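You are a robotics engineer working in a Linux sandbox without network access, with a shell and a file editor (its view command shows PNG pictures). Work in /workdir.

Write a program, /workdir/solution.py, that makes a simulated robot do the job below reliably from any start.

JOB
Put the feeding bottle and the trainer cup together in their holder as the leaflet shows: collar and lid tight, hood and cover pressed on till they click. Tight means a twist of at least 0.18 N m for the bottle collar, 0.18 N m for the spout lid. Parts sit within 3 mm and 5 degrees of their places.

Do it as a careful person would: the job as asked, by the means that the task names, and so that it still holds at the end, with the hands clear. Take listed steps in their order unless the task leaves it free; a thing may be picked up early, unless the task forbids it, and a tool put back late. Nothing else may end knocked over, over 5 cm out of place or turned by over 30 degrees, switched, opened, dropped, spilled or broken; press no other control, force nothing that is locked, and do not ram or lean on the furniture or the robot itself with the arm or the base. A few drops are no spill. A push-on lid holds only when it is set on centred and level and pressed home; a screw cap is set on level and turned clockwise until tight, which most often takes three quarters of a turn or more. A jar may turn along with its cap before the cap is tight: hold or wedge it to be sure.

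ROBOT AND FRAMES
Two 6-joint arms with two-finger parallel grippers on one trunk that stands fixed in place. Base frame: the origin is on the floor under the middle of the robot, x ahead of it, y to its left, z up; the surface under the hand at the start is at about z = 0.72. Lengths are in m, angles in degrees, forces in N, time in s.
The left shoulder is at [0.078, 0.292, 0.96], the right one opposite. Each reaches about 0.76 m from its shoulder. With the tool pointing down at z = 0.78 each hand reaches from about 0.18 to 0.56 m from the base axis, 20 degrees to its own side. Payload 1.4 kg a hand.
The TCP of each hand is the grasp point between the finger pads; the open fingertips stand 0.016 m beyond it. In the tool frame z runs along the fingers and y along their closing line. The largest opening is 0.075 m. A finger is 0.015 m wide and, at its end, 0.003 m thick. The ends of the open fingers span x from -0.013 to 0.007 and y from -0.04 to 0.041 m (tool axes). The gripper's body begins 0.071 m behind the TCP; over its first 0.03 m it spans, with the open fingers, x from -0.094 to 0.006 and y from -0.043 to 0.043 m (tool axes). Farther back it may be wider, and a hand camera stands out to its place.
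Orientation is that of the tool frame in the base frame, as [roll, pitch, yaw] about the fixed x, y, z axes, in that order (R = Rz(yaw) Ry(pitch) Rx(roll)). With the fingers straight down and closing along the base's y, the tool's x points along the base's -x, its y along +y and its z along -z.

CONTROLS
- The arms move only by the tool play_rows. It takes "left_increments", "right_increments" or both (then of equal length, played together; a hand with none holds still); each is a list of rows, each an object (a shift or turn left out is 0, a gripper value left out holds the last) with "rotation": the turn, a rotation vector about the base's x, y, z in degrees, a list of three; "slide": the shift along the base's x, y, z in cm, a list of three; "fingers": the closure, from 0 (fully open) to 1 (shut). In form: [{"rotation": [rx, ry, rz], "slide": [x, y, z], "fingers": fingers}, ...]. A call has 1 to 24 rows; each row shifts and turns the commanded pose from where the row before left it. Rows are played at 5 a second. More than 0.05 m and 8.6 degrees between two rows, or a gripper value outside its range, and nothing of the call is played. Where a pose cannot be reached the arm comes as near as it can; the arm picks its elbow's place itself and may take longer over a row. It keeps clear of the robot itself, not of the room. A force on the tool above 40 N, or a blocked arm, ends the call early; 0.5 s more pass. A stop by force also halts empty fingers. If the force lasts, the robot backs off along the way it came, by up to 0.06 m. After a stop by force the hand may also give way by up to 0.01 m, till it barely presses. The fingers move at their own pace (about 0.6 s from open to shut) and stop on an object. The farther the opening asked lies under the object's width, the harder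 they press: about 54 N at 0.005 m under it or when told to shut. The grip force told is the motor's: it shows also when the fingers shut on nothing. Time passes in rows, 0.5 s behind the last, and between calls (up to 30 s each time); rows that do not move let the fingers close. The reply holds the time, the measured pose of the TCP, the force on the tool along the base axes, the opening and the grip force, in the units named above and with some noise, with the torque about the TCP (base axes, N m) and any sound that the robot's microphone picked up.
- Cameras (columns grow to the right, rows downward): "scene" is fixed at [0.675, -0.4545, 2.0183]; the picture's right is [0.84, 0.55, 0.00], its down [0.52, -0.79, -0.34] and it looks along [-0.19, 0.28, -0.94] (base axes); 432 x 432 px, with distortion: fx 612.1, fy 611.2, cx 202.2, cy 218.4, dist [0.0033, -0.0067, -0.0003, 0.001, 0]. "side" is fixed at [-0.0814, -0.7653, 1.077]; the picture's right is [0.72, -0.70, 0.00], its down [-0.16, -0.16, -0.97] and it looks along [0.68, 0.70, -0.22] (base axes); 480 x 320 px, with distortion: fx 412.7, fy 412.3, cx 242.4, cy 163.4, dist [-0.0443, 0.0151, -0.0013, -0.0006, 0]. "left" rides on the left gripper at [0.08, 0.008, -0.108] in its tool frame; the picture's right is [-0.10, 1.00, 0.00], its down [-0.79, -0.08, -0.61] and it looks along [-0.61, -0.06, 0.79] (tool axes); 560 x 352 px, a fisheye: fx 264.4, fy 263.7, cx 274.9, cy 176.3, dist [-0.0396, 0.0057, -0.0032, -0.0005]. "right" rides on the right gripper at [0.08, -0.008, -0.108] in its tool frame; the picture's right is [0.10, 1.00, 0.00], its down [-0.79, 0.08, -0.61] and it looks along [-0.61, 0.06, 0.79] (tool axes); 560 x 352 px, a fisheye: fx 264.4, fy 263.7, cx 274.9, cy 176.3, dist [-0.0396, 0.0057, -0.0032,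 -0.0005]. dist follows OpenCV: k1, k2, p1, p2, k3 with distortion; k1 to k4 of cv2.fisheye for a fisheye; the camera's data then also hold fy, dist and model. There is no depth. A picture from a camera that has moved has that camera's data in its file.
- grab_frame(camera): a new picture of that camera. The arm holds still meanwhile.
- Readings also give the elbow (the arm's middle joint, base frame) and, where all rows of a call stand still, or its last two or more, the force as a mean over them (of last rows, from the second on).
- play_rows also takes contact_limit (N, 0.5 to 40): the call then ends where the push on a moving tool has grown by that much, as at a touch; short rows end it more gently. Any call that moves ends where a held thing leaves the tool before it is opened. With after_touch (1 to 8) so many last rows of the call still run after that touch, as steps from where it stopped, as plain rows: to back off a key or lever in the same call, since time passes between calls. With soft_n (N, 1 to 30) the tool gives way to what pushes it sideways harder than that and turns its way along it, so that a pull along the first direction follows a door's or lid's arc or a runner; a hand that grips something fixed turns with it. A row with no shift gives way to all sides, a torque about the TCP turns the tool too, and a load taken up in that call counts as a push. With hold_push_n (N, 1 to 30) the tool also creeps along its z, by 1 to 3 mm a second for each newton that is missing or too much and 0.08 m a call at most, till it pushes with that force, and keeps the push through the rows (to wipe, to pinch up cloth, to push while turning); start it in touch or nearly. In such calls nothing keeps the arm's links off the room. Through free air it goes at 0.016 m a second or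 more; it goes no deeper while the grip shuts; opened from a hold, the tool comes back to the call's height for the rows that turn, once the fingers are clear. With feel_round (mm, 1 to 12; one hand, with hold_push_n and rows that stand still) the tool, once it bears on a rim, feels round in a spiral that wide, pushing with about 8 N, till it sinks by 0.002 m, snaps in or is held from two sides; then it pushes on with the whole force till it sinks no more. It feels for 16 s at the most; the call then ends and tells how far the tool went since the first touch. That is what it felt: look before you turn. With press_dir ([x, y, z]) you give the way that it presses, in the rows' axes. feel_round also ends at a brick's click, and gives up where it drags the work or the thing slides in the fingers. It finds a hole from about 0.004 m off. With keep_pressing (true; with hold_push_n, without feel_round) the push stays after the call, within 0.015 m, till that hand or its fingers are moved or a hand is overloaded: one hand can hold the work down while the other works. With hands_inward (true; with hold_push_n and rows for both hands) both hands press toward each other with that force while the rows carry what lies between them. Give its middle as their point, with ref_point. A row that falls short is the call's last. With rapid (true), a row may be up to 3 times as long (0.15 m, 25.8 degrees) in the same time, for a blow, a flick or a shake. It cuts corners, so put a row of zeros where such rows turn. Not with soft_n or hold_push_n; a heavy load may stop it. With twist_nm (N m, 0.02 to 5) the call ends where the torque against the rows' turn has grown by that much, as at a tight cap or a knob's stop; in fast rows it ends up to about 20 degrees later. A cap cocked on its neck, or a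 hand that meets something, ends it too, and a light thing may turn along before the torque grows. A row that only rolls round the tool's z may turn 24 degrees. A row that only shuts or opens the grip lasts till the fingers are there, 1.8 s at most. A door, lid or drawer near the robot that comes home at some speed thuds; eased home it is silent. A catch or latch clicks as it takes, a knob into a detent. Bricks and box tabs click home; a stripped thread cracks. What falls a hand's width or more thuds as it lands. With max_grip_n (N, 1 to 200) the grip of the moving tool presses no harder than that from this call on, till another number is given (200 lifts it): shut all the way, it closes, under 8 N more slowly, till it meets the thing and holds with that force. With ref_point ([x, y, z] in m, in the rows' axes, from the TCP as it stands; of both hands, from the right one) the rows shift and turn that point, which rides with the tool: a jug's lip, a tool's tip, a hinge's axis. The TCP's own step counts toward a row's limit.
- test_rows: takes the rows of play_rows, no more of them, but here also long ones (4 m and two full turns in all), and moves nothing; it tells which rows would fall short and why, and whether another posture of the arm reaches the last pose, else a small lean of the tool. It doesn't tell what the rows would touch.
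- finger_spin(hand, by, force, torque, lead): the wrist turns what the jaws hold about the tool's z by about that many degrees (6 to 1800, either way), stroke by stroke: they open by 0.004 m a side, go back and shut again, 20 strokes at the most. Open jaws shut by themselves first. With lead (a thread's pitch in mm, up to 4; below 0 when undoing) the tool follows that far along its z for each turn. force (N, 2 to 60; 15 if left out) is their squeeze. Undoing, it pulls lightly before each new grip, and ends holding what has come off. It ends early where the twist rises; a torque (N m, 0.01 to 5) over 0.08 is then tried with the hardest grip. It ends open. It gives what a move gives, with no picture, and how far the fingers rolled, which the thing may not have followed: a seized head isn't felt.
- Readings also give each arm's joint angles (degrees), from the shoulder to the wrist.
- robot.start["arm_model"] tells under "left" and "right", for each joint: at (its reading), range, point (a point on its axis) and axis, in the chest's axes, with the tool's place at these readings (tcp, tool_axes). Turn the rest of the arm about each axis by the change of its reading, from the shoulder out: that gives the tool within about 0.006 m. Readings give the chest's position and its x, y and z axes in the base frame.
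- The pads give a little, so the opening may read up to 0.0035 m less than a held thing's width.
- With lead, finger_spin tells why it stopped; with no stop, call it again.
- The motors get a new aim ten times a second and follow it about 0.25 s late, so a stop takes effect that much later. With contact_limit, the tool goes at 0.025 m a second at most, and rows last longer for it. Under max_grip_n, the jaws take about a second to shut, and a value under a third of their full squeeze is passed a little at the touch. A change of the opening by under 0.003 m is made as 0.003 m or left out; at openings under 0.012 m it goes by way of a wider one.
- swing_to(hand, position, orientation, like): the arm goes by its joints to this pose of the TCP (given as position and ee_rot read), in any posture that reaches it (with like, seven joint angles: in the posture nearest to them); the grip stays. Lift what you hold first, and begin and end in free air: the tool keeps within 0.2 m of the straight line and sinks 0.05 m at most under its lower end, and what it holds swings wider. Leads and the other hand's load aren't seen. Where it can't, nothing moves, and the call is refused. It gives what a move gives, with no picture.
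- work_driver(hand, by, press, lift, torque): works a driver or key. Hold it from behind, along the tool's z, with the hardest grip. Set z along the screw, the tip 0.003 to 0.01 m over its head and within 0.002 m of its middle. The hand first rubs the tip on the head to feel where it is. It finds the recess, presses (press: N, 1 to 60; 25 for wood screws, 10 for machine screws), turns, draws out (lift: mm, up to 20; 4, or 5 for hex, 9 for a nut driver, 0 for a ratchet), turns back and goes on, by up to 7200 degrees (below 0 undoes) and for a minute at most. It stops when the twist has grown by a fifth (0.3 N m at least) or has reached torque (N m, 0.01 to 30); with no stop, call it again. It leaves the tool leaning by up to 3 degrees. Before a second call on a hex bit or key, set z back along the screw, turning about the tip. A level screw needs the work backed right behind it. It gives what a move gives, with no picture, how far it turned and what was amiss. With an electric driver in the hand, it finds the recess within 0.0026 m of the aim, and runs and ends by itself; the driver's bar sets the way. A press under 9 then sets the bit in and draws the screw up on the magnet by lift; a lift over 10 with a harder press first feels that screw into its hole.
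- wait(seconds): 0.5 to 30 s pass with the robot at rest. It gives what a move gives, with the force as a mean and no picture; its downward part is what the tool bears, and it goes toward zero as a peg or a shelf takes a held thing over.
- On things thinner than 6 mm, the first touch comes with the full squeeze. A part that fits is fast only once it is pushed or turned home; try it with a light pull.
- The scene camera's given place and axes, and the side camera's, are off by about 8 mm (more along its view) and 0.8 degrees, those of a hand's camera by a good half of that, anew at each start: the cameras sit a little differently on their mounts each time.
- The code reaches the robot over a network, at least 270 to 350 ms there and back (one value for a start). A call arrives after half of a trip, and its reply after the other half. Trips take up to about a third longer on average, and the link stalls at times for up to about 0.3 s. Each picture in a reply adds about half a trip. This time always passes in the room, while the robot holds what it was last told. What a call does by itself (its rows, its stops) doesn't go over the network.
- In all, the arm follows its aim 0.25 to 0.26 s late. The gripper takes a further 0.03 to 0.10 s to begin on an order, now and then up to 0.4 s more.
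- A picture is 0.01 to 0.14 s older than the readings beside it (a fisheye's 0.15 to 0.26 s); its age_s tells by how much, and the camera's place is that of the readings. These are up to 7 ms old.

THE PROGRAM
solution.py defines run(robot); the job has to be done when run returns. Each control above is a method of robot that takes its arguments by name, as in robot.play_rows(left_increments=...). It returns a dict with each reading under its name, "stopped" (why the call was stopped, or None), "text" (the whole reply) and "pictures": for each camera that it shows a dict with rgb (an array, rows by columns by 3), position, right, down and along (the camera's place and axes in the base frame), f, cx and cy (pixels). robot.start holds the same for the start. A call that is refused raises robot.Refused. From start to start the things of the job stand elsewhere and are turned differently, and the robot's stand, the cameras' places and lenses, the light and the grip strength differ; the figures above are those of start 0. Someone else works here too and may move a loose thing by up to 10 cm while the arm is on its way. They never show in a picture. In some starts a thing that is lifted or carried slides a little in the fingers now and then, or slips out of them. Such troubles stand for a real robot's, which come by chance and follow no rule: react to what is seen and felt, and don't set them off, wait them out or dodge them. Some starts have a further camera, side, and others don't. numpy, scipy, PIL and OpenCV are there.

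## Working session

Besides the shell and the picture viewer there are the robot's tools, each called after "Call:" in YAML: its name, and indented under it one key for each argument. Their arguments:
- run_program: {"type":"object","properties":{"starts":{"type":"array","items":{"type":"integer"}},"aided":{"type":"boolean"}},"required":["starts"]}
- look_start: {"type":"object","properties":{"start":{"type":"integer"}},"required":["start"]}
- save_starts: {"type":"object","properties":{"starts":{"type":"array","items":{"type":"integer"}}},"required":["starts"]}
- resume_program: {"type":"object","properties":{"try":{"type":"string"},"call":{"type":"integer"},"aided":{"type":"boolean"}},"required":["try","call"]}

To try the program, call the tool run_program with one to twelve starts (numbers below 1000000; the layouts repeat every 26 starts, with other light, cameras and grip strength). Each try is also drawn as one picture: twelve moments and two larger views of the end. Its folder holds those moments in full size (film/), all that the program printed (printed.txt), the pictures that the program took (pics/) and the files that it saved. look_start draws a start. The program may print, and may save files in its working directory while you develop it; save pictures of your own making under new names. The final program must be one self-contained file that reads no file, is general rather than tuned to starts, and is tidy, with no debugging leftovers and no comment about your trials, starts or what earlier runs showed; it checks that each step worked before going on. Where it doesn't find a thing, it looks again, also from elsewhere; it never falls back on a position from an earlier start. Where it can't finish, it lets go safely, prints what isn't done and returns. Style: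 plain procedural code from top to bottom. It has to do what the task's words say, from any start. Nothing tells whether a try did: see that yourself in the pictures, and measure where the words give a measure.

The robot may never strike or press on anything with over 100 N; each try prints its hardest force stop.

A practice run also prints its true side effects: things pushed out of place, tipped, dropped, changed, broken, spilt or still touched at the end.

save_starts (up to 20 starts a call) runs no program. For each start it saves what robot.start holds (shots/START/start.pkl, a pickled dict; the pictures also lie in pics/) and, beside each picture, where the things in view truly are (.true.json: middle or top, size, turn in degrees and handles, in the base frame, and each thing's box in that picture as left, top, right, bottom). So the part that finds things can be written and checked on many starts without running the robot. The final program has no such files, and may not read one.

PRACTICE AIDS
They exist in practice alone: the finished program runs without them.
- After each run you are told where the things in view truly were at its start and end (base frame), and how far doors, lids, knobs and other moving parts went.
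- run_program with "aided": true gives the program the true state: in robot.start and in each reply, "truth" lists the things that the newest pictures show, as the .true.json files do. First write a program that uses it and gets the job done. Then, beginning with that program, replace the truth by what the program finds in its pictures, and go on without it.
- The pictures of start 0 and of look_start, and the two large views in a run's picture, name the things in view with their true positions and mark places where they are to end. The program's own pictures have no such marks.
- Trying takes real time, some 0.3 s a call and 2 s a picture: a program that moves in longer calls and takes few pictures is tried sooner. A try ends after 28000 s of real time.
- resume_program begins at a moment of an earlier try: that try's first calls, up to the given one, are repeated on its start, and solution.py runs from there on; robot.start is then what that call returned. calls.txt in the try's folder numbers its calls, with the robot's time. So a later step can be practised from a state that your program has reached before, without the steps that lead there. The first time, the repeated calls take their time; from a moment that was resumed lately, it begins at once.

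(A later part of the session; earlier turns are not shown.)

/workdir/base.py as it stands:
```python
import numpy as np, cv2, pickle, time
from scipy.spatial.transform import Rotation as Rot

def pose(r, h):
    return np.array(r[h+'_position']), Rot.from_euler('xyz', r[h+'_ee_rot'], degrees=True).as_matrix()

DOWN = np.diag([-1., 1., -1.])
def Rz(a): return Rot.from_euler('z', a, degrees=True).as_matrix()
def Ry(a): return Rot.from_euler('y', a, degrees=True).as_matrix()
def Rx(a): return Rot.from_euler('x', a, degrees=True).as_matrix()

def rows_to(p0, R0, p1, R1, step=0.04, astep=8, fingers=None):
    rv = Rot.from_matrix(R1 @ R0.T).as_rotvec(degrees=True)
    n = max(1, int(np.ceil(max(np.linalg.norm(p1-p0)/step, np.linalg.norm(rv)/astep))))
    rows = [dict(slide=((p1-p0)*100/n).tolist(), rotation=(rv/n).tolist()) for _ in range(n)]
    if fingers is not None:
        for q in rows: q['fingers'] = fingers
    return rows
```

View /workdir/tmp/a.png

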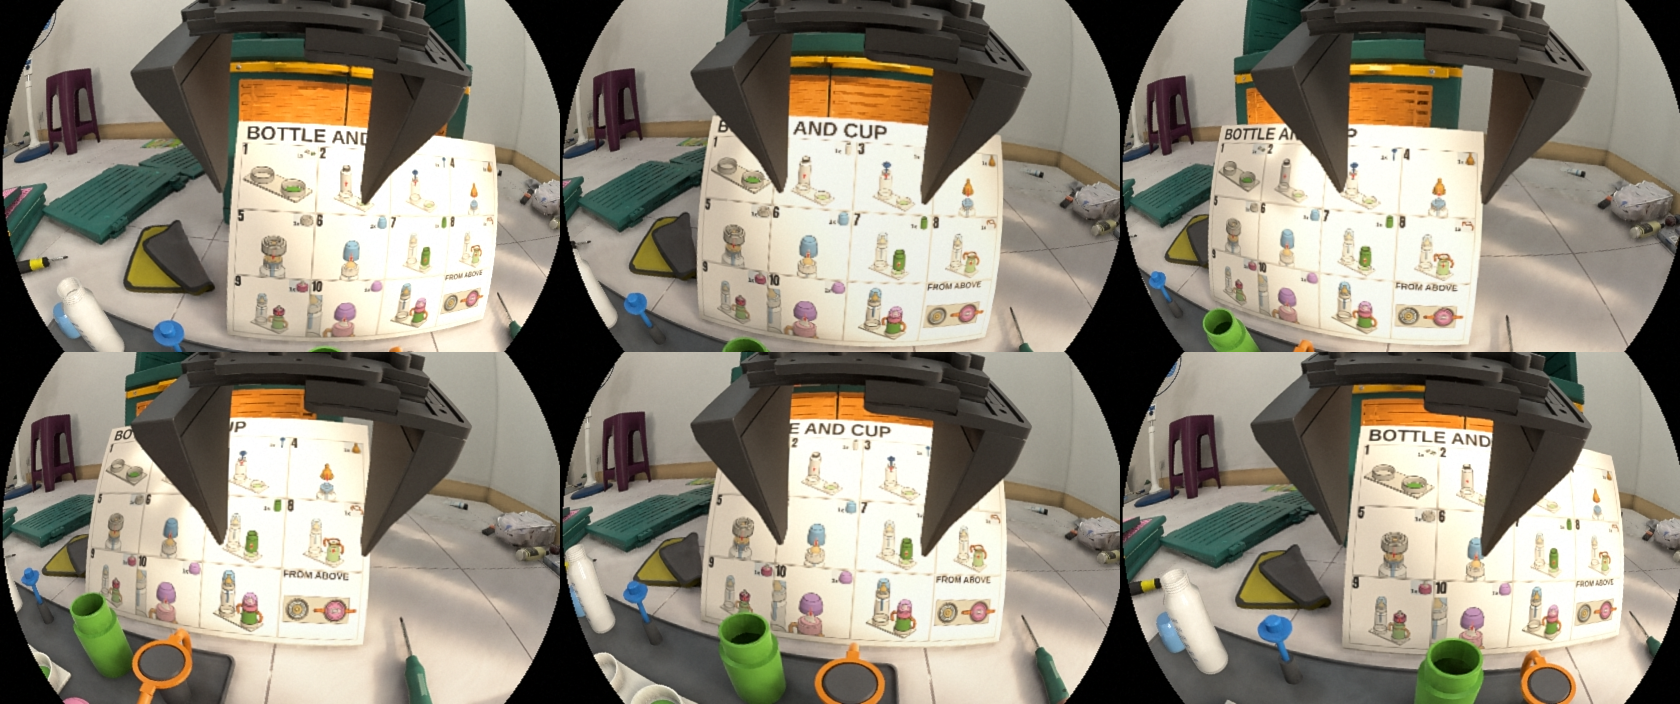

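View /workdir/runs/003_start0/film.png

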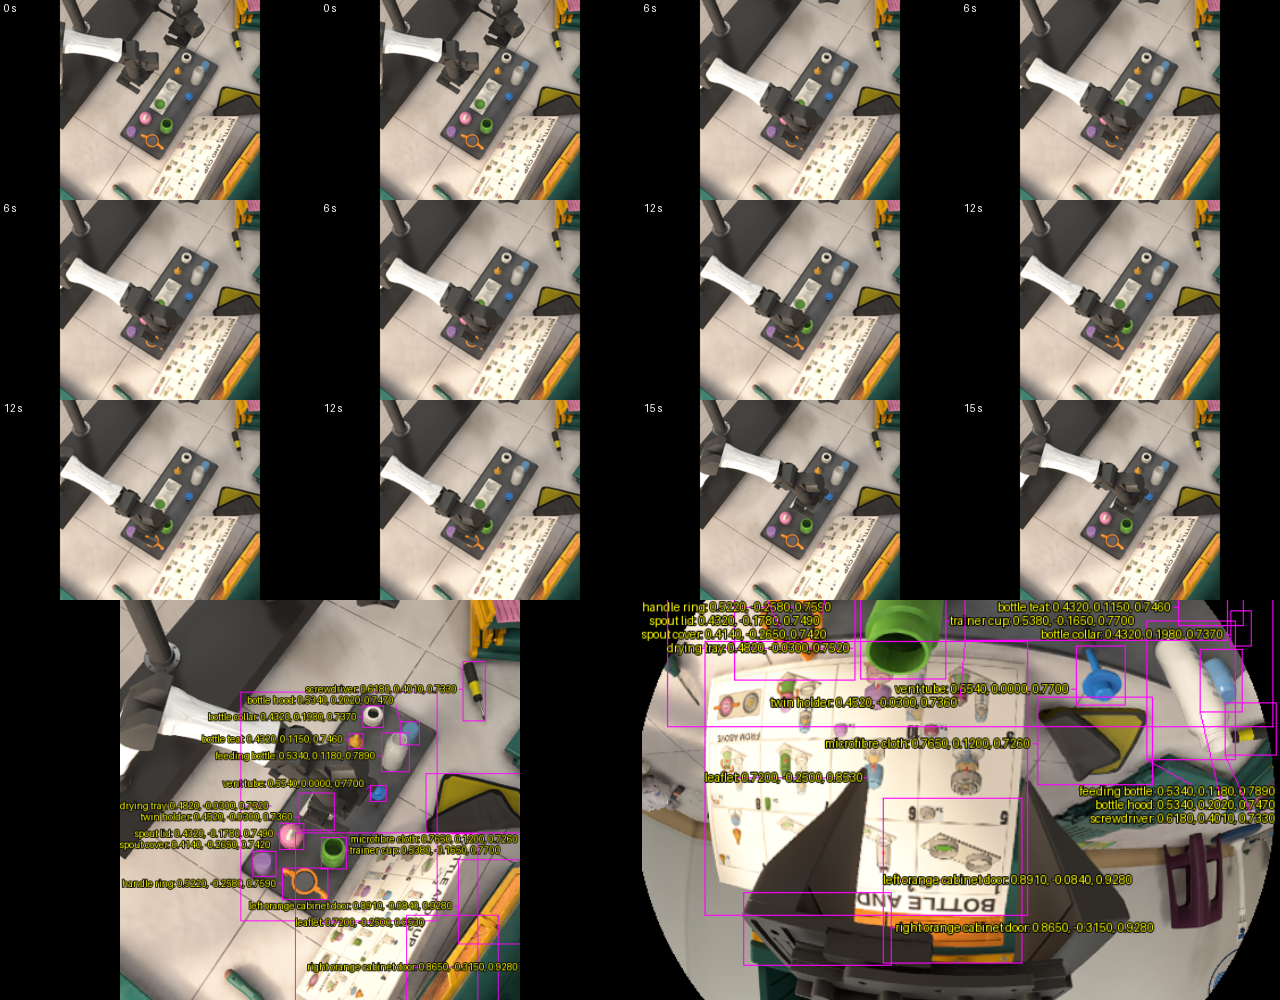

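```bash
cd /workdir; cat base.py > solution.py; cat >> solution.py <<'EOF'
def run(robot):
    r = robot.start
    log = []
    def go(h, p, R, **k):
        nonlocal r
        p0, R0 = pose(r, h)
        rows = rows_to(p0, R0, np.array(p), R, **k)
        for i in range(0, len(rows), 24):
            r = robot.play_rows(**{h+'_increments': rows[i:i+24]})
        print(p, r[h+'_position'], r[h+'_ee_rot'], r['stopped'])
    def snap(h):
        g = robot.grab_frame(camera=h)
        log.append((dict(r), dict(g)))
    go('left', [0.3, 0.35, 0.97], DOWN)
    for z,x in [(0.99,0.665),(0.91,0.64)]:
        for y in [-0.10,-0.2,-0.3,-0.4][::(1 if z>0.95 else -1)]:
            go('right', [x,y,z], Ry(-50) @ DOWN)
            snap('right')
    go('right', [0.6,-0.39,0.92], Ry(-50) @ DOWN)
    go('right', [0.615,-0.39,0.83], Ry(-45) @ DOWN)
    snap('right')
    pickle.dump(log, open('log.pkl','wb'))
EOF
```

```text
(no output)
```

Call:
run_program:
  starts: [4]
  aided: true

```text
start 4: the program ran to its end; ended at 22 s after 20 calls; force stops 0; side effects: none; picture: runs/004_start4/film.png
truly, at the start (base frame, m): feeding bottle middle [0.534, 0.118, 0.789], turned -90.0 degrees; vent tube middle [0.554, 0.0, 0.77], turned -90.0 degrees; bottle teat middle [0.432, 0.115, 0.746], turned -90.0 degrees; trainer cup middle [0.538, -0.165, 0.77], turned -90.0 degrees; handle ring middle [0.522, -0.258, 0.759], turned 0.0 degrees; bottle collar middle [0.432, 0.198, 0.737], turned -90.0 degrees; bottle hood middle [0.534, 0.202, 0.747], turned -90.0 degrees; spout lid middle [0.432, -0.178, 0.749], turned -90.0 degrees; spout cover middle [0.414, -0.265, 0.742], turned -90.0 degrees; twin holder middle [0.452, -0.03, 0.736], turned -90.0 degrees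; drying tray middle [0.482, -0.03, 0.752], turned -90.0 degrees; left teal door pivot pin middle [0.554, 0.497, 0.733], slid to -0.0 (shut 0.0, open 0.008); leaflet middle [0.72, -0.236, 0.853], turned -90.0 degrees; loose right pink cabinet door middle [0.592, 0.677, 0.855], turned 132.0 degrees; screwdriver middle [0.618, 0.401, 0.733], turned 42.0 degrees; screwdriver middle [0.58, -0.519, 0.731], turned 84.0 degrees
truly, at the end (base frame, m): feeding bottle middle [0.534, 0.118, 0.789], turned -90.0 degrees; vent tube middle [0.554, 0.0, 0.77], turned -90.0 degrees; bottle teat middle [0.432, 0.115, 0.746], turned -90.0 degrees; trainer cup middle [0.538, -0.165, 0.77], turned -90.0 degrees; handle ring middle [0.522, -0.258, 0.759], turned 0.0 degrees; bottle collar middle [0.432, 0.198, 0.737], turned -90.0 degrees; bottle hood middle [0.534, 0.202, 0.747], turned -90.0 degrees; spout lid middle [0.432, -0.178, 0.749], turned -90.0 degrees; spout cover middle [0.414, -0.265, 0.742], turned -90.0 degrees; screwdriver middle [0.58, -0.519, 0.731], turned 84.0 degrees; leaflet middle [0.72, -0.236, 0.853], turned -90.0 degrees; right orange cabinet door middle [0.865, -0.315, 0.928], turned to 0.0 degrees (shut 0.0, open 150.0); left teal door pivot pin middle [0.554, 0.497, 0.733], slid to -0.0 (shut 0.0, open 0.008); drying tray middle [0.482, -0.03, 0.752], turned -90.0 degrees; screwdriver middle [0.618, 0.401, 0.733], turned 42.0 degrees; twin holder middle [0.452, -0.03, 0.736], turned -90.0 degrees
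truly, parts that move: left teal door pivot pin slides from 0 (shut) to 8 (open) mm: -0 at the start, -0 to -0 on the way, -0 at the end; left orange cabinet door turns from 0 (shut) to 150 (open) degrees: 0 at the start, 0 to 0 on the way, 0 at the end; right orange cabinet door turns from 0 (shut) to 150 (open) degrees: 0 at the start, 0 to 0 on the way, 0 at the end; right orange door handle screw turns from 0 (shut) to 720 (open) degrees: 0 at the start, 0 to 0 on the way, 0 at the end
[0.3, 0.35, 0.97] [0.2988, 0.351, 0.9707] [179.9, -0.1, 179.8] None
[0.665, -0.1, 0.99] [0.6566, -0.1023, 0.9927] [179.2, 49.0, 179.5] None
[0.665, -0.2, 0.99] [0.6661, -0.1985, 0.9792] [-178.6, 49.1, -179.3] None
[0.665, -0.3, 0.99] [0.6647, -0.2984, 0.9863] [179.2, 49.6, 179.3] None
[0.665, -0.4, 0.99] [0.6644, -0.3999, 1.0086] [-179.3, 52.4, -179.4] None
[0.64, -0.4, 0.91] [0.6416, -0.3999, 0.8962] [179.7, 48.4, 179.9] None
[0.64, -0.3, 0.91] [0.6381, -0.303, 0.9072] [180.0, 49.1, -179.5] None
[0.64, -0.2, 0.91] [0.64, -0.2001, 0.9231] [179.7, 51.9, 179.9] None
[0.64, -0.1, 0.91] [0.641, -0.1003, 0.9099] [179.7, 50.0, 179.8] None
[0.6, -0.39, 0.92] [0.6011, -0.3881, 0.9068] [179.8, 48.9, 179.1] None
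[0.615, -0.39, 0.83] [0.6083, -0.3912, 0.8376] [-179.9, 44.8, 180.0] None
```

```bash
cd /workdir; ls runs/004_start4; python3 -c "
from PIL import Image
import glob
fs=sorted(glob.glob('runs/004_start4/pics/*right.png'))[1:]
W=Image.new('RGB',(560*3,352*3))
for i,f in enumerate(fs): W.paste(Image.open(f).rotate(180),((i%3)*560,(i//3)*352))
W.save('tmp/a.png')"
```

```text
calls.txt
film
film.png
log.pkl
pics
printed.txt
solution.py
```

View /workdir/tmp/a.png

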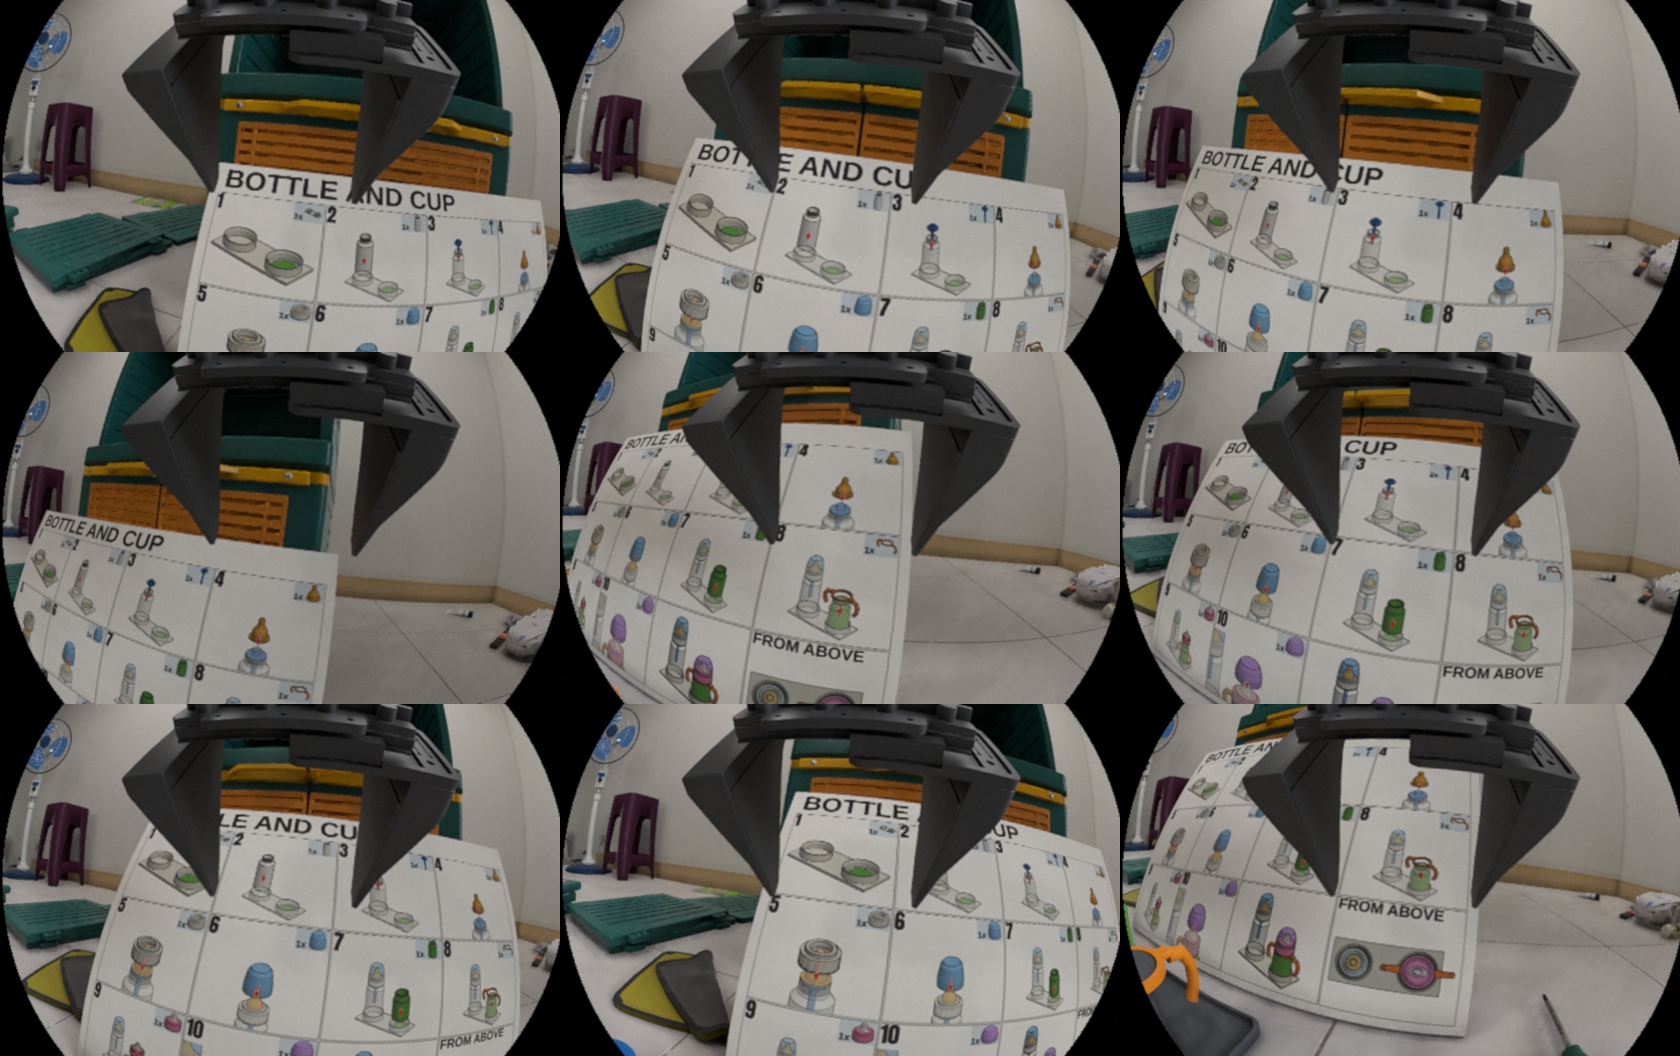

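```bash
cd /workdir; python3 -c "
from PIL import Image
import glob
fs=sorted(glob.glob('runs/004_start4/pics/*right.png'))[1:]
a=Image.open(fs[-1]).rotate(180).crop((100,90,380,320)).resize((1120,920),Image.BICUBIC)
a.save('tmp/a.png')"
cat > base.py <<'EOF'
import numpy as np, cv2, pickle, time
from scipy.spatial.transform import Rotation as Rot

def pose(r, h):
    return np.array(r[h+'_position']), Rot.from_euler('xyz', r[h+'_ee_rot'], degrees=True).as_matrix()

DOWN = np.diag([-1., 1., -1.])
def Rz(a): return Rot.from_euler('z', a, degrees=True).as_matrix()
def Ry(a): return Rot.from_euler('y', a, degrees=True).as_matrix()
def Rx(a): return Rot.from_euler('x', a, degrees=True).as_matrix()

def rows_to(p0, R0, p1, R1, step=0.04, astep=8, fingers=None):
    rv = Rot.from_matrix(R1 @ R0.T).as_rotvec(degrees=True)
    n = max(1, int(np.ceil(max(np.linalg.norm(p1-p0)/step, np.linalg.norm(rv)/astep))))
    rows = [dict(slide=((p1-p0)*100/n).tolist(), rotation=(rv/n).tolist()) for _ in range(n)]
    if fingers is not None:
        for q in rows: q['fingers'] = fingers
    return rows

class Bot:
    def __init__(s, robot):
        s.robot = robot; s.r = robot.start; s.log = []
        s.cmd = {h: pose(s.r, h) for h in ('left', 'right')}
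        s.truth = {t['name']: t for t in robot.start.get('truth', [])}
    def go(s, h, p, R=None, step=0.04, fingers=None, still=2, quiet=False, **k):
        p0, R0 = s.cmd[h]
        R = R0 if R is None else R
        p = np.array(p, float)
        rows = rows_to(p0, R0, p, R, step=step, fingers=fingers) + [{}]*still
        for i in range(0, len(rows), 24):
            s.r = s.robot.play_rows(**{h+'_increments': rows[i:i+24]}, **k)
            if s.r['stopped']: break
        s.cmd[h] = (p, R)
        r = s.r
        if not quiet: print(h, 'cmd', np.round(p, 4), 'at', r[h+'_position'], r[h+'_ee_rot'], 'F', r[h+'_wrist_force'], r[h+'_opening'], r['stopped'])
    def snap(s, h, tag=''):
        g = s.robot.grab_frame(camera=h)
        s.log.append(dict(r={k: v for k, v in s.r.items() if k != 'pictures'}, cam=h, pic=g['pictures'][h], truth=g.get('truth'), tag=tag))
        for t in g.get('truth', []): s.truth[t['name']] = t
        return g['pictures'][h]
    def save(s):
        pickle.dump(dict(start=dict(s.robot.start), log=s.log), open('log.pkl', 'wb'))
EOF
cat base.py > solution.py; cat >> solution.py <<'EOF'
def run(robot):
    b = Bot(robot)
    H = np.array(b.truth['feeding bottle']['centre']) - [.082, .148, 0]; H[2] = 0
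    b.go('right', [0.27, -0.42, 0.97], DOWN)
    for h, sg in (('left', 1), ('right', -1)):
        b.go(h, H + [-0.05, sg*0.1, 0.95], DOWN); b.snap(h)
        b.go(h, H + [0.03, sg*0.1, 0.95], DOWN); b.snap(h)
        b.go(h, H + [0.03, sg*0.2, 0.9], DOWN); b.snap(h)
        b.go(h, H + [0.09, sg*0.23, 0.9], DOWN); b.snap(h)
        b.go(h, H + [0.09, sg*0.14, 0.9], DOWN); b.snap(h)
        b.go(h, H + [0.09, sg*0.04, 0.88], DOWN); b.snap(h)
        b.go(h, H + [0.0, sg*0.045, 0.84], DOWN); b.snap(h)
        b.go(h, H + [0.0, sg*0.045, 0.79], DOWN); b.snap(h)
        b.go(h, H + [-0.02, sg*0.045, 0.81], DOWN)
        b.go(h, H + [-0.02, sg*0.145, 0.81], DOWN); b.snap(h)
        b.go(h, H + [-0.02, sg*0.23, 0.81], DOWN); b.snap(h)
        b.go(h, H + [-0.02, sg*0.23, 0.86], DOWN)
        for y in (0.23, 0.145, 0.04):
            b.go(h, H + [0.02, sg*y, 0.85], Ry(-30) @ DOWN); b.snap(h)
        for y in (0.04, 0.145, 0.23):
            b.go(h, H + [-0.05, sg*y, 0.80], Ry(-35) @ DOWN); b.snap(h)
        b.go(h, [0.27, sg*0.42, 0.97], DOWN)
    b.snap('scene')
    b.save()
EOF
```

```text
(no output)
```

View /workdir/tmp/a.png

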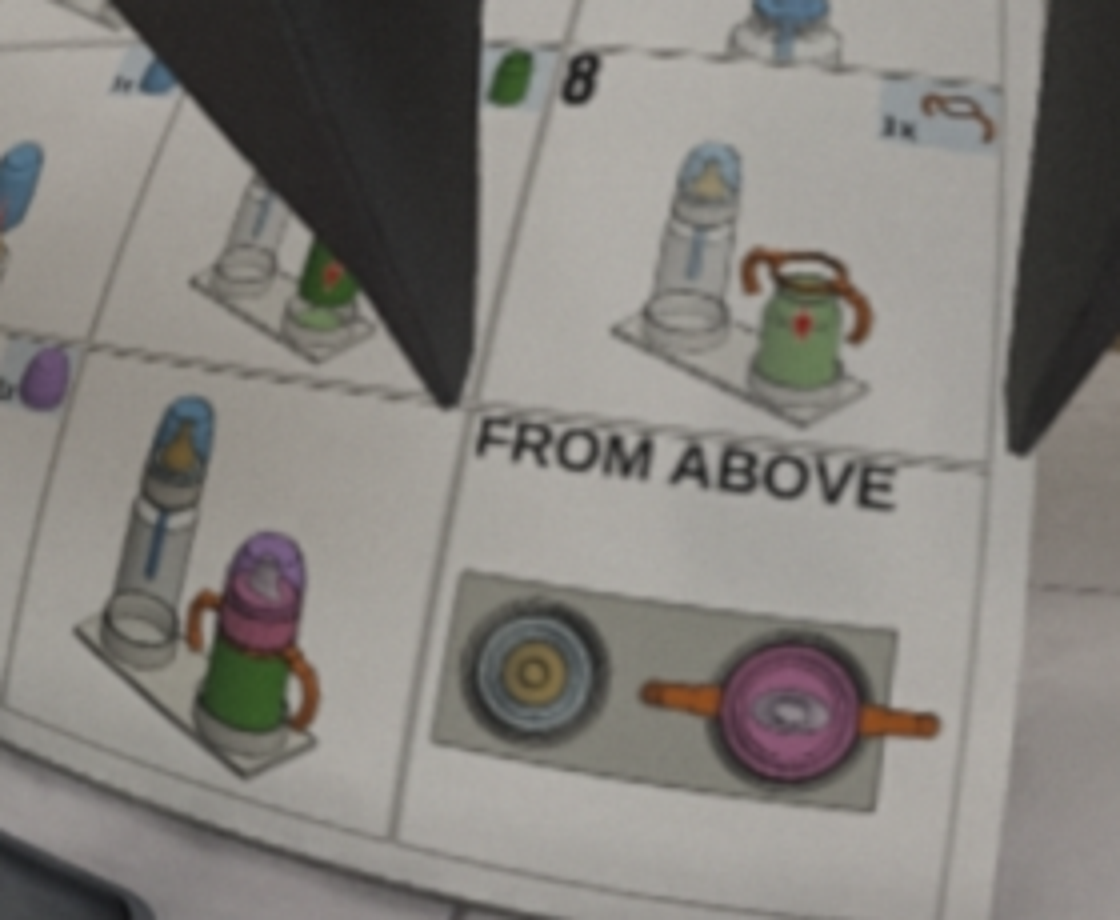

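Call:
run_program:
  starts: [11]
  aided: true

```text
start 11: the program ran to its end; ended at 90 s after 72 calls; force stops 0; side effects: none; picture: runs/005_start11/film.png
truly, at the start (base frame, m): feeding bottle middle [0.534, 0.168, 0.789], turned -90.0 degrees; vent tube middle [0.554, 0.05, 0.77], turned -90.0 degrees; bottle teat middle [0.432, 0.165, 0.746], turned -90.0 degrees; trainer cup middle [0.538, -0.115, 0.77], turned -90.0 degrees; handle ring middle [0.522, -0.208, 0.759], turned 0.0 degrees; bottle collar middle [0.432, 0.248, 0.737], turned -90.0 degrees; bottle hood middle [0.534, 0.252, 0.747], turned -90.0 degrees; spout lid middle [0.432, -0.128, 0.749], turned -90.0 degrees; spout cover middle [0.414, -0.215, 0.742], turned -90.0 degrees; twin holder middle [0.452, 0.02, 0.736], turned -90.0 degrees; drying tray middle [0.482, 0.02, 0.752], turned -90.0 degrees; leaflet middle [0.717, -0.189, 0.853], turned -90.0 degrees; screwdriver middle [0.58, -0.469, 0.731], turned 84.0 degrees
truly, at the end (base frame, m): feeding bottle middle [0.534, 0.168, 0.789], turned -90.0 degrees; vent tube middle [0.554, 0.05, 0.77], turned -90.0 degrees; bottle teat middle [0.432, 0.165, 0.746], turned -90.0 degrees; trainer cup middle [0.538, -0.115, 0.77], turned -90.0 degrees; handle ring middle [0.522, -0.208, 0.759], turned 0.0 degrees; bottle collar middle [0.432, 0.248, 0.737], turned -90.0 degrees; bottle hood middle [0.534, 0.252, 0.747], turned -90.0 degrees; spout lid middle [0.432, -0.128, 0.749], turned -90.0 degrees; spout cover middle [0.414, -0.215, 0.742], turned -90.0 degrees; right pink door handle screw middle [0.441, 0.683, 0.884], turned to 0.0 degrees (shut 0.0, open 720.0); cabinet top panel middle [0.234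, -0.815, 0.74], turned -94.0 degrees; screwdriver middle [0.58, -0.469, 0.731], turned 84.0 degrees; loose right pink cabinet door middle [0.592, 0.727, 0.855], turned 132.0 degrees; screwdriver middle [0.618, 0.451, 0.733], turned 42.0 degrees
truly, parts that move: left teal door pivot pin slides from 0 (shut) to 8 (open) mm: -0 at the start, -0 to -0 on the way, -0 at the end; left pink door pivot pin slides from 0 (shut) to 8 (open) mm: -0 at the start, -0 to -0 on the way, -0 at the end; left orange door handle screw turns from 0 (shut) to 720 (open) degrees: 0 at the start, 0 to 0 on the way, 0 at the end; left teal door handle screw turns from 0 (shut) to 720 (open) degrees: -0 at the start, -0 to -0 on the way, -0 at the end; left pink door handle screw turns from 0 (shut) to 720 (open) degrees: -0 at the start, -0 to -0 on the way, -0 at the end; right teal door handle screw turns from 0 (shut) to 720 (open) degrees: 0 at the start, 0 to 0 on the way, 0 at the end; right pink door handle screw turns from 0 (shut) to 720 (open) degrees: 0 at the start, 0 to 0 on the way, 0 at the end; right orange cabinet door turns from 0 (shut) to 150 (open) degrees: 0 at the start, 0 to 0 on the way, 0 at the end
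0.3, -0.7] 0.075 None
left cmd [0.402 0.165 0.8  ] at [0.3598, 0.2534, 0.8118] [179.8, 35.4, -179.9] F [2.4, -0.1, -0.2] 0.075 None
left cmd [0.402 0.25  0.8  ] at [0.358, 0.3385, 0.8118] [-180.0, 35.7, -179.9] F [-1.2, 0.0, -0.4] 0.075 None
left cmd [0.27 0.42 0.97] at [0.2268, 0.5066, 0.9833] [-179.5, 1.4, -179.6] F [-1.8, -3.0, -1.5] 0.075 None
right cmd [ 0.402 -0.08   0.95 ] at [0.4023, -0.0795, 0.9524] [179.2, 0.3, -179.8] F [-3.2, -2.4, -2.0] 0.075 None
right cmd [ 0.482 -0.08   0.95 ] at [0.4216, -0.0762, 0.9518] [179.2, 0.3, 179.9] F [-0.3, 0.1, -0.6] 0.075 None
right cmd [ 0.482 -0.18   0.9  ] at [0.4242, -0.1784, 0.8949] [179.9, -0.7, 179.6] F [2.4, 1.6, 0.4] 0.075 None
right cmd [ 0.542 -0.21   0.9  ] at [0.4843, -0.2083, 0.9023] [179.6, 0.7, 179.6] F [-4.9, -0.7, -1.4] 0.075 None
right cmd [ 0.542 -0.12   0.9  ] at [0.4868, -0.1189, 0.8931] [179.2, 0.8, -179.7] F [3.7, 1.4, 0.3] 0.075 None
right cmd [ 0.542 -0.02   0.88 ] at [0.4866, -0.1189, 0.8931] [179.2, 0.8, -179.7] F [2.9, 0.4, 0.5] 0.075 None
right cmd [ 0.452 -0.025  0.84 ] at [0.3923, -0.1273, 0.8539] [179.7, -0.5, -179.8] F [3.5, 1.2, -0.3] 0.075 None
right cmd [ 0.452 -0.025  0.79 ] at [0.3965, -0.1251, 0.815] [179.0, 1.2, -179.8] F [0.3, 0.0, 1.1] 0.075 None
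right cmd [ 0.432 -0.025  0.81 ] at [0.3739, -0.1263, 0.8244] [179.5, 0.0, -179.7] F [2.9, 0.2, -1.2] 0.075 None
right cmd [ 0.432 -0.125  0.81 ] at [0.3715, -0.2258, 0.8252] [179.8, -0.3, 179.7] F [1.1, 1.5, 0.7] 0.075 None
right cmd [ 0.432 -0.21   0.81 ] at [0.3723, -0.3117, 0.8252] [179.9, -0.1, 179.7] F [2.3, 0.9, -0.6] 0.075 None
right cmd [ 0.432 -0.21   0.86 ] at [0.3701, -0.3113, 0.8715] [179.9, -0.4, 179.7] F [-0.6, -0.1, -1.7] 0.075 None
right cmd [ 0.472 -0.21   0.85 ] at [0.4135, -0.3105, 0.8667] [-179.9, 29.7, 180.0] F [2.1, 0.3, 0.2] 0.075 None
right cmd [ 0.472 -0.125  0.85 ] at [0.4101, -0.2267, 0.8694] [179.8, 30.5, -179.6] F [-2.4, -0.4, -0.4] 0.075 None
right cmd [ 0.472 -0.02   0.85 ] at [0.4118, -0.1213, 0.8708] [179.5, 30.8, -179.7] F [-1.7, -2.3, -0.2] 0.075 None
right cmd [ 0.402 -0.02   0.8  ] at [0.343, -0.1217, 0.8164] [179.9, 34.5, -179.8] F [1.7, 0.5, -0.9] 0.075 None
right cmd [ 0.402 -0.125  0.8  ] at [0.3432, -0.2253, 0.8162] [179.9, 34.9, 179.7] F [1.4, 0.5, -0.4] 0.075 None
right cmd [ 0.402 -0.21   0.8  ] at [0.3445, -0.3099, 0.8177] [179.8, 35.0, 179.6] F [2.0, 0.2, -0.8] 0.075 None
right cmd [ 0.27 -0.42  0.97] at [0.2118, -0.5169, 0.9868] [179.6, 0.9, 179.9] F [-0.7, 1.2, -0.7] 0.075 None
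```

```bash
cd /workdir; head -12 runs/005_start11/printed.txt; python3 -c "
import pickle
d=pickle.load(open('runs/005_start11/log.pkl','rb'))
for i in (1,3,5,21):
    t=d['log'][i]['r']['text']
    print(i,[l for l in t.split('\n') if not l.startswith(('left_','right_','chest','time')) or 'joint' in l])
    print([k for k in d['log'][i]['r']])
"
cat > kin.py <<'EOF'
import numpy as np
from scipy.spatial.transform import Rotation as Rot
J = [0,1,3,4,5,6]
def rod(a, t):
    K = np.array([[0,-a[2],a[1]],[a[2],0,-a[0]],[-a[1],a[0],0]])
    return np.eye(3)+np.sin(t)*K+(1-np.cos(t))*K@K
class Arm:
    def __init__(s, st, h):
        m = st['arm_model'][h]; c = np.array(st['chest position']); A = np.array(st['chest axes']).T
        s.at = np.radians(m['at'])[J]; s.rng = np.radians(m['range'])[J]
        s.pt = (np.array(m['point'])[J] @ A.T) + c; s.ax = np.array(m['axis'])[J] @ A.T
        s.ax /= np.linalg.norm(s.ax, axis=1)[:, None]
        s.tcp = A @ np.array(m['tcp']) + c
        u, _, v = np.linalg.svd(A @ np.array(m['tool_axes']).T); s.R = u @ v
    def fk(s, q):
        R = np.eye(3); t = np.zeros(3); P = []; Ax = []
        for i in range(6):
            P.append(R @ s.pt[i] + t); Ax.append(R @ s.ax[i])
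            Q = rod(s.ax[i], q[i]-s.at[i])
            t = R @ (s.pt[i] - Q @ s.pt[i]) + t; R = R @ Q
        p = R @ s.tcp + t; P = np.array(P); Ax = np.array(Ax)
        return p, R @ s.R, np.vstack([np.cross(Ax, p-P).T, Ax.T]), P
    def ik(s, p, R, q=None, margin=0.):
        q = np.radians([0, 30, 80, 50, 90, 0]) if q is None else q.copy()
        for it in range(60):
            p0, R0, Jc, _ = s.fk(q)
            e = np.r_[p-p0, .2*Rot.from_matrix(R @ R0.T).as_rotvec()]
            if np.linalg.norm(e) < 1e-5: break
            Jc[3:] *= .2
            dq = np.linalg.solve(Jc.T@Jc + 1e-4*np.eye(6), Jc.T@e)
            q = np.clip(q + dq*min(1, .4/np.abs(dq).max()), s.rng[:,0]+margin, s.rng[:,1]-margin)
        return q, np.linalg.norm(e)
EOF
python3 -c "
import pickle,numpy as np
from kin import *
from base import *
d=pickle.load(open('runs/005_start11/log.pkl','rb'))
A={h:Arm(d['start'],h) for h in ('left','right')}
for l in d['log'][::3]:
    h=l['cam']
    if h=='scene': continue
    q=np.radians(l['r'][h+'_joint angles'])[J]
    p,R,_,P=A[h].fk(q); p1,R1=pose(l['r'],h)
    pic=l['pic']; Rc=np.c_[pic['right'],pic['down'],pic['along']]
    print(h,np.degrees(q).round(0),((p-p1)*1000).round(1),Rot.from_matrix(R@R1.T).as_rotvec(degrees=True).round(2), (R1.T@(pic['position']-p1)*1000).round(1), Rot.from_matrix(R1.T@Rc).as_rotvec(degrees=True).round(2))
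print(np.linalg.norm(np.diff(A['left'].pt,axis=0),axis=1))
"
```

```text
right cmd [ 0.27 -0.42  0.97] at [0.2688, -0.4212, 0.9659] [-179.8, -0.7, 179.6] F [0.0, 0.2, -0.8] 0.075 None
left cmd [0.402 0.12  0.95 ] at [0.3998, 0.1177, 0.953] [-179.5, 0.3, -179.9] F [-3.6, 0.5, -1.2] 0.075 None
left cmd [0.482 0.12  0.95 ] at [0.4412, 0.1174, 0.952] [-179.5, 0.6, -179.9] F [-7.4, 3.3, -2.5] 0.075 None
left cmd [0.482 0.22  0.9  ] at [0.4424, 0.2191, 0.8957] [179.9, -0.6, -179.8] F [3.1, -0.6, 0.1] 0.075 None
left cmd [0.542 0.25  0.9  ] at [0.5023, 0.2483, 0.9038] [-179.9, 1.0, -179.9] F [-4.4, 0.6, -0.5] 0.075 None
left cmd [0.542 0.16  0.9  ] at [0.5068, 0.1704, 0.9018] [-179.3, 2.3, 179.7] F [-5.6, 1.6, -0.9] 0.075 None
left cmd [0.542 0.06  0.88 ] at [0.5005, 0.1492, 0.8984] [-179.3, 1.9, 179.9] F [0.5, 1.3, 0.3] 0.075 None
left cmd [0.452 0.065 0.84 ] at [0.4071, 0.1549, 0.8476] [-179.9, -0.2, 179.9] F [2.6, -0.9, -0.3] 0.075 None
left cmd [0.452 0.065 0.79 ] at [0.4116, 0.153, 0.8104] [-179.2, 1.7, 179.9] F [-0.6, 0.1, 0.6] 0.075 None
left cmd [0.432 0.065 0.81 ] at [0.3896, 0.1545, 0.8191] [-179.7, 0.4, 179.9] F [1.9, 0.5, -0.2] 0.075 None
left cmd [0.432 0.165 0.81 ] at [0.388, 0.2527, 0.8204] [180.0, 0.2, -179.6] F [3.6, -0.7, -0.2] 0.075 None
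left cmd [0.432 0.25  0.81 ] at [0.3866, 0.339, 0.8206] [179.8, 0.2, -179.7] F [2.0, -0.5, -0.6] 0.075 None
1 ['left_joint angles: [23.1, 46.9, 0.0, 44.8, 87.5, 89.7, 23.2]', 'left hand out of reach, approached as far as the arm can: row 2 (row 2: joint 4 at its end (1 is at the shoulder); short by 0.04 m and 0.0 degrees)', 'right_joint angles: [-25.4, 2.5, 0.0, 105.3, 72.7, 90.5, -25.0]', "left joints allow a turn about the tool's z of: [140.0, -90.0]"]
['stopped', 'text', 'time_s', 'left_position', 'left_ee_rot', 'left_wrist_force', 'left_torque', 'left_opening', 'left_grasp_force', 'left_joint angles', 'left_elbow', 'left hand out of reach, approached as far as the arm can', 'right_position', 'right_ee_rot', 'right_wrist_force', 'right_torque', 'right_opening', 'right_grasp_force', 'right_joint angles', 'right_elbow', "left joints allow a turn about the tool's z of", 'chest position', 'chest axes', 'truth']
3 ['left_joint angles: [6.1, 54.3, 0.0, 42.4, 82.3, 90.0, 6.2]', 'right_joint angles: [-25.4, 2.5, 0.0, 105.3, 72.7, 90.4, -25.0]', "left joints allow a turn about the tool's z of: [120.0, -110.0]"]
['stopped', 'text', 'time_s', 'left_position', 'left_ee_rot', 'left_wrist_force', 'left_mean force', 'left_torque', 'left_opening', 'left_grasp_force', 'left_joint angles', 'left_elbow', 'right_position', 'right_ee_rot', 'right_wrist_force', 'right_mean force', 'right_torque', 'right_opening', 'right_grasp_force', 'right_joint angles', 'right_elbow', "left joints allow a turn about the tool's z of", 'chest position', 'chest axes', 'truth']
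5 ['left_joint angles: [17.2, 61.9, 0.0, 29.2, 86.9, 89.9, 17.1]', 'left hand out of reach, approached as far as the arm can: row 1 (row 1: joint 4 at its end (1 is at the shoulder); short by 0.012 m and 0.0 degrees)', 'right_joint angles: [-25.4, 2.4, 0.0, 105.3, 72.7, 90.4, -25.0]', "left joints allow a turn about the tool's z of: [140.0, -100.0]"]
['stopped', 'text', 'time_s', 'left_position', 'left_ee_rot', 'left_wrist_force', 'left_torque', 'left_opening', 'left_grasp_force', 'left_joint angles', 'left_elbow', 'left hand out of reach, approached as far as the arm can', 'right_position', 'right_ee_rot', 'right_wrist_force', 'right_torque', 'right_opening', 'right_grasp_force', 'right_joint angles', 'right_elbow', "left joints allow a turn about the tool's z of", 'chest position', 'chest axes', 'truth']
21 ['left_joint angles: [-45.3, 4.5, 0.0, 98.8, 75.9, 88.7, -44.8]', 'right_joint angles: [20.9, 61.8, 0.0, 30.8, 86.4, 89.6, 20.6]', 'right hand out of reach, approached as far as the arm can: row 1 (row 1: joint 4 at its end (1 is at the shoulder); short by 0.034 m and 0.0 degrees)', "right joints allow a turn about the tool's z of: [100.0, -10.0]"]
['stopped', 'text', 'time_s', 'left_position', 'left_ee_rot', 'left_wrist_force', 'left_torque', 'left_opening', 'left_grasp_force', 'left_joint angles', 'left_elbow', 'right_position', 'right_ee_rot', 'right_wrist_force', 'right_torque', 'right_opening', 'right_grasp_force', 'right_joint angles', 'right_elbow', 'right hand out of reach, approached as far as the arm can', "right joints allow a turn about the tool's z of", 'chest position', 'chest axes', 'truth']
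left [25. 35. 65. 80. 90. 25.] [ 0.2 -0.2  0.4] [-0.02 -0.11 -0.01] [  79.     8.7 -109.3] [-28.56 -31.41  91.83]
left [ 6. 54. 42. 82. 90.  6.] [-0.2 -0.3  0.3] [-0.    0.01 -0.01] [  78.9    9.  -109.2] [-28.56 -31.4   91.77]
left [20. 37. 86. 57. 90. 20.] [-0.2 -0.  -0.1] [-0.01  0.06 -0.01] [  78.9    8.8 -109.1] [-28.53 -31.36  91.78]
left [ -6.  30. 104.  46.  90.  -6.] [-0.2  0.3  0. ] [0.02 0.02 0.09] [  78.8    9.  -109.1] [-28.54 -31.37  91.76]
left [ 25.  16. 116.  19. 102.  21.] [-0.4  0.1 -0.2] [ 0.05  0.07 -0.  ] [  78.4    8.8 -108.6] [-28.51 -31.39  91.81]
left [ -9.   3. 150.  -8.  85.  -7.] [-0.2 -0.  -0. ] [-0.02  0.06 -0.  ] [  78.2    9.1 -108.6] [-28.51 -31.34  91.82]
right [16. 37. 75. 69. 90. 17.] [-0.4 -0.4 -0.3] [-0.02  0.05 -0.01] [  79.9   -9.  -109.6] [-30.7  -27.74  81.14]
right [21. 62. 31. 86. 90. 21.] [-0.  -0.4 -0.4] [-0.08 -0.01 -0.02] [  80.1   -8.8 -109.9] [-30.62 -27.77  81.08]
right [ 12.  29. 105.  46.  90.  12.] [ 0.1 -0.1  0.1] [ 0.05 -0.05 -0.01] [  80.    -8.8 -109.6] [-30.7  -27.77  81.1 ]
right [ 13.   8. 125.  17.  96.  11.] [0.1 0.2 0.2] [ 0.07 -0.   -0.03] [  78.9   -8.7 -109.5] [-30.62 -27.77  81.16]
right [ 18.   1. 150.  -4. 101.  16.] [ 0.1 -0.2  0.2] [-0.06  0.06 -0.02] [  78.6   -8.7 -109.5] [-30.58 -27.77  81.11]
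[0.0455492  0.26398731 0.25226996 0.08381796 0.05301226]
```

```bash
cd /workdir; cat > mont.py <<'EOF'
import sys, pickle, numpy as np, cv2
def mont(ims, n=3, out='tmp/a.png', rot=False):
    h = max(i.shape[0] for i in ims); w = max(i.shape[1] for i in ims)
    W = np.zeros((h*((len(ims)+n-1)//n), w*n, 3), np.uint8)
    for k, im in enumerate(ims):
        if rot: im = im[::-1, ::-1]
        W[k//n*h:k//n*h+im.shape[0], k%n*w:k%n*w+im.shape[1]] = im
    cv2.imwrite('/workdir/'+out, W[..., ::-1])
EOF
python3 -c "
from mont import *
d=pickle.load(open('runs/005_start11/log.pkl','rb'))
L=d['log']
mont([L[i]['pic']['rgb'] for i in (1,4,7,8,10,13, 17,20,23,24,26,29)],3,rot=True)
"
```

```text
(no output)
```

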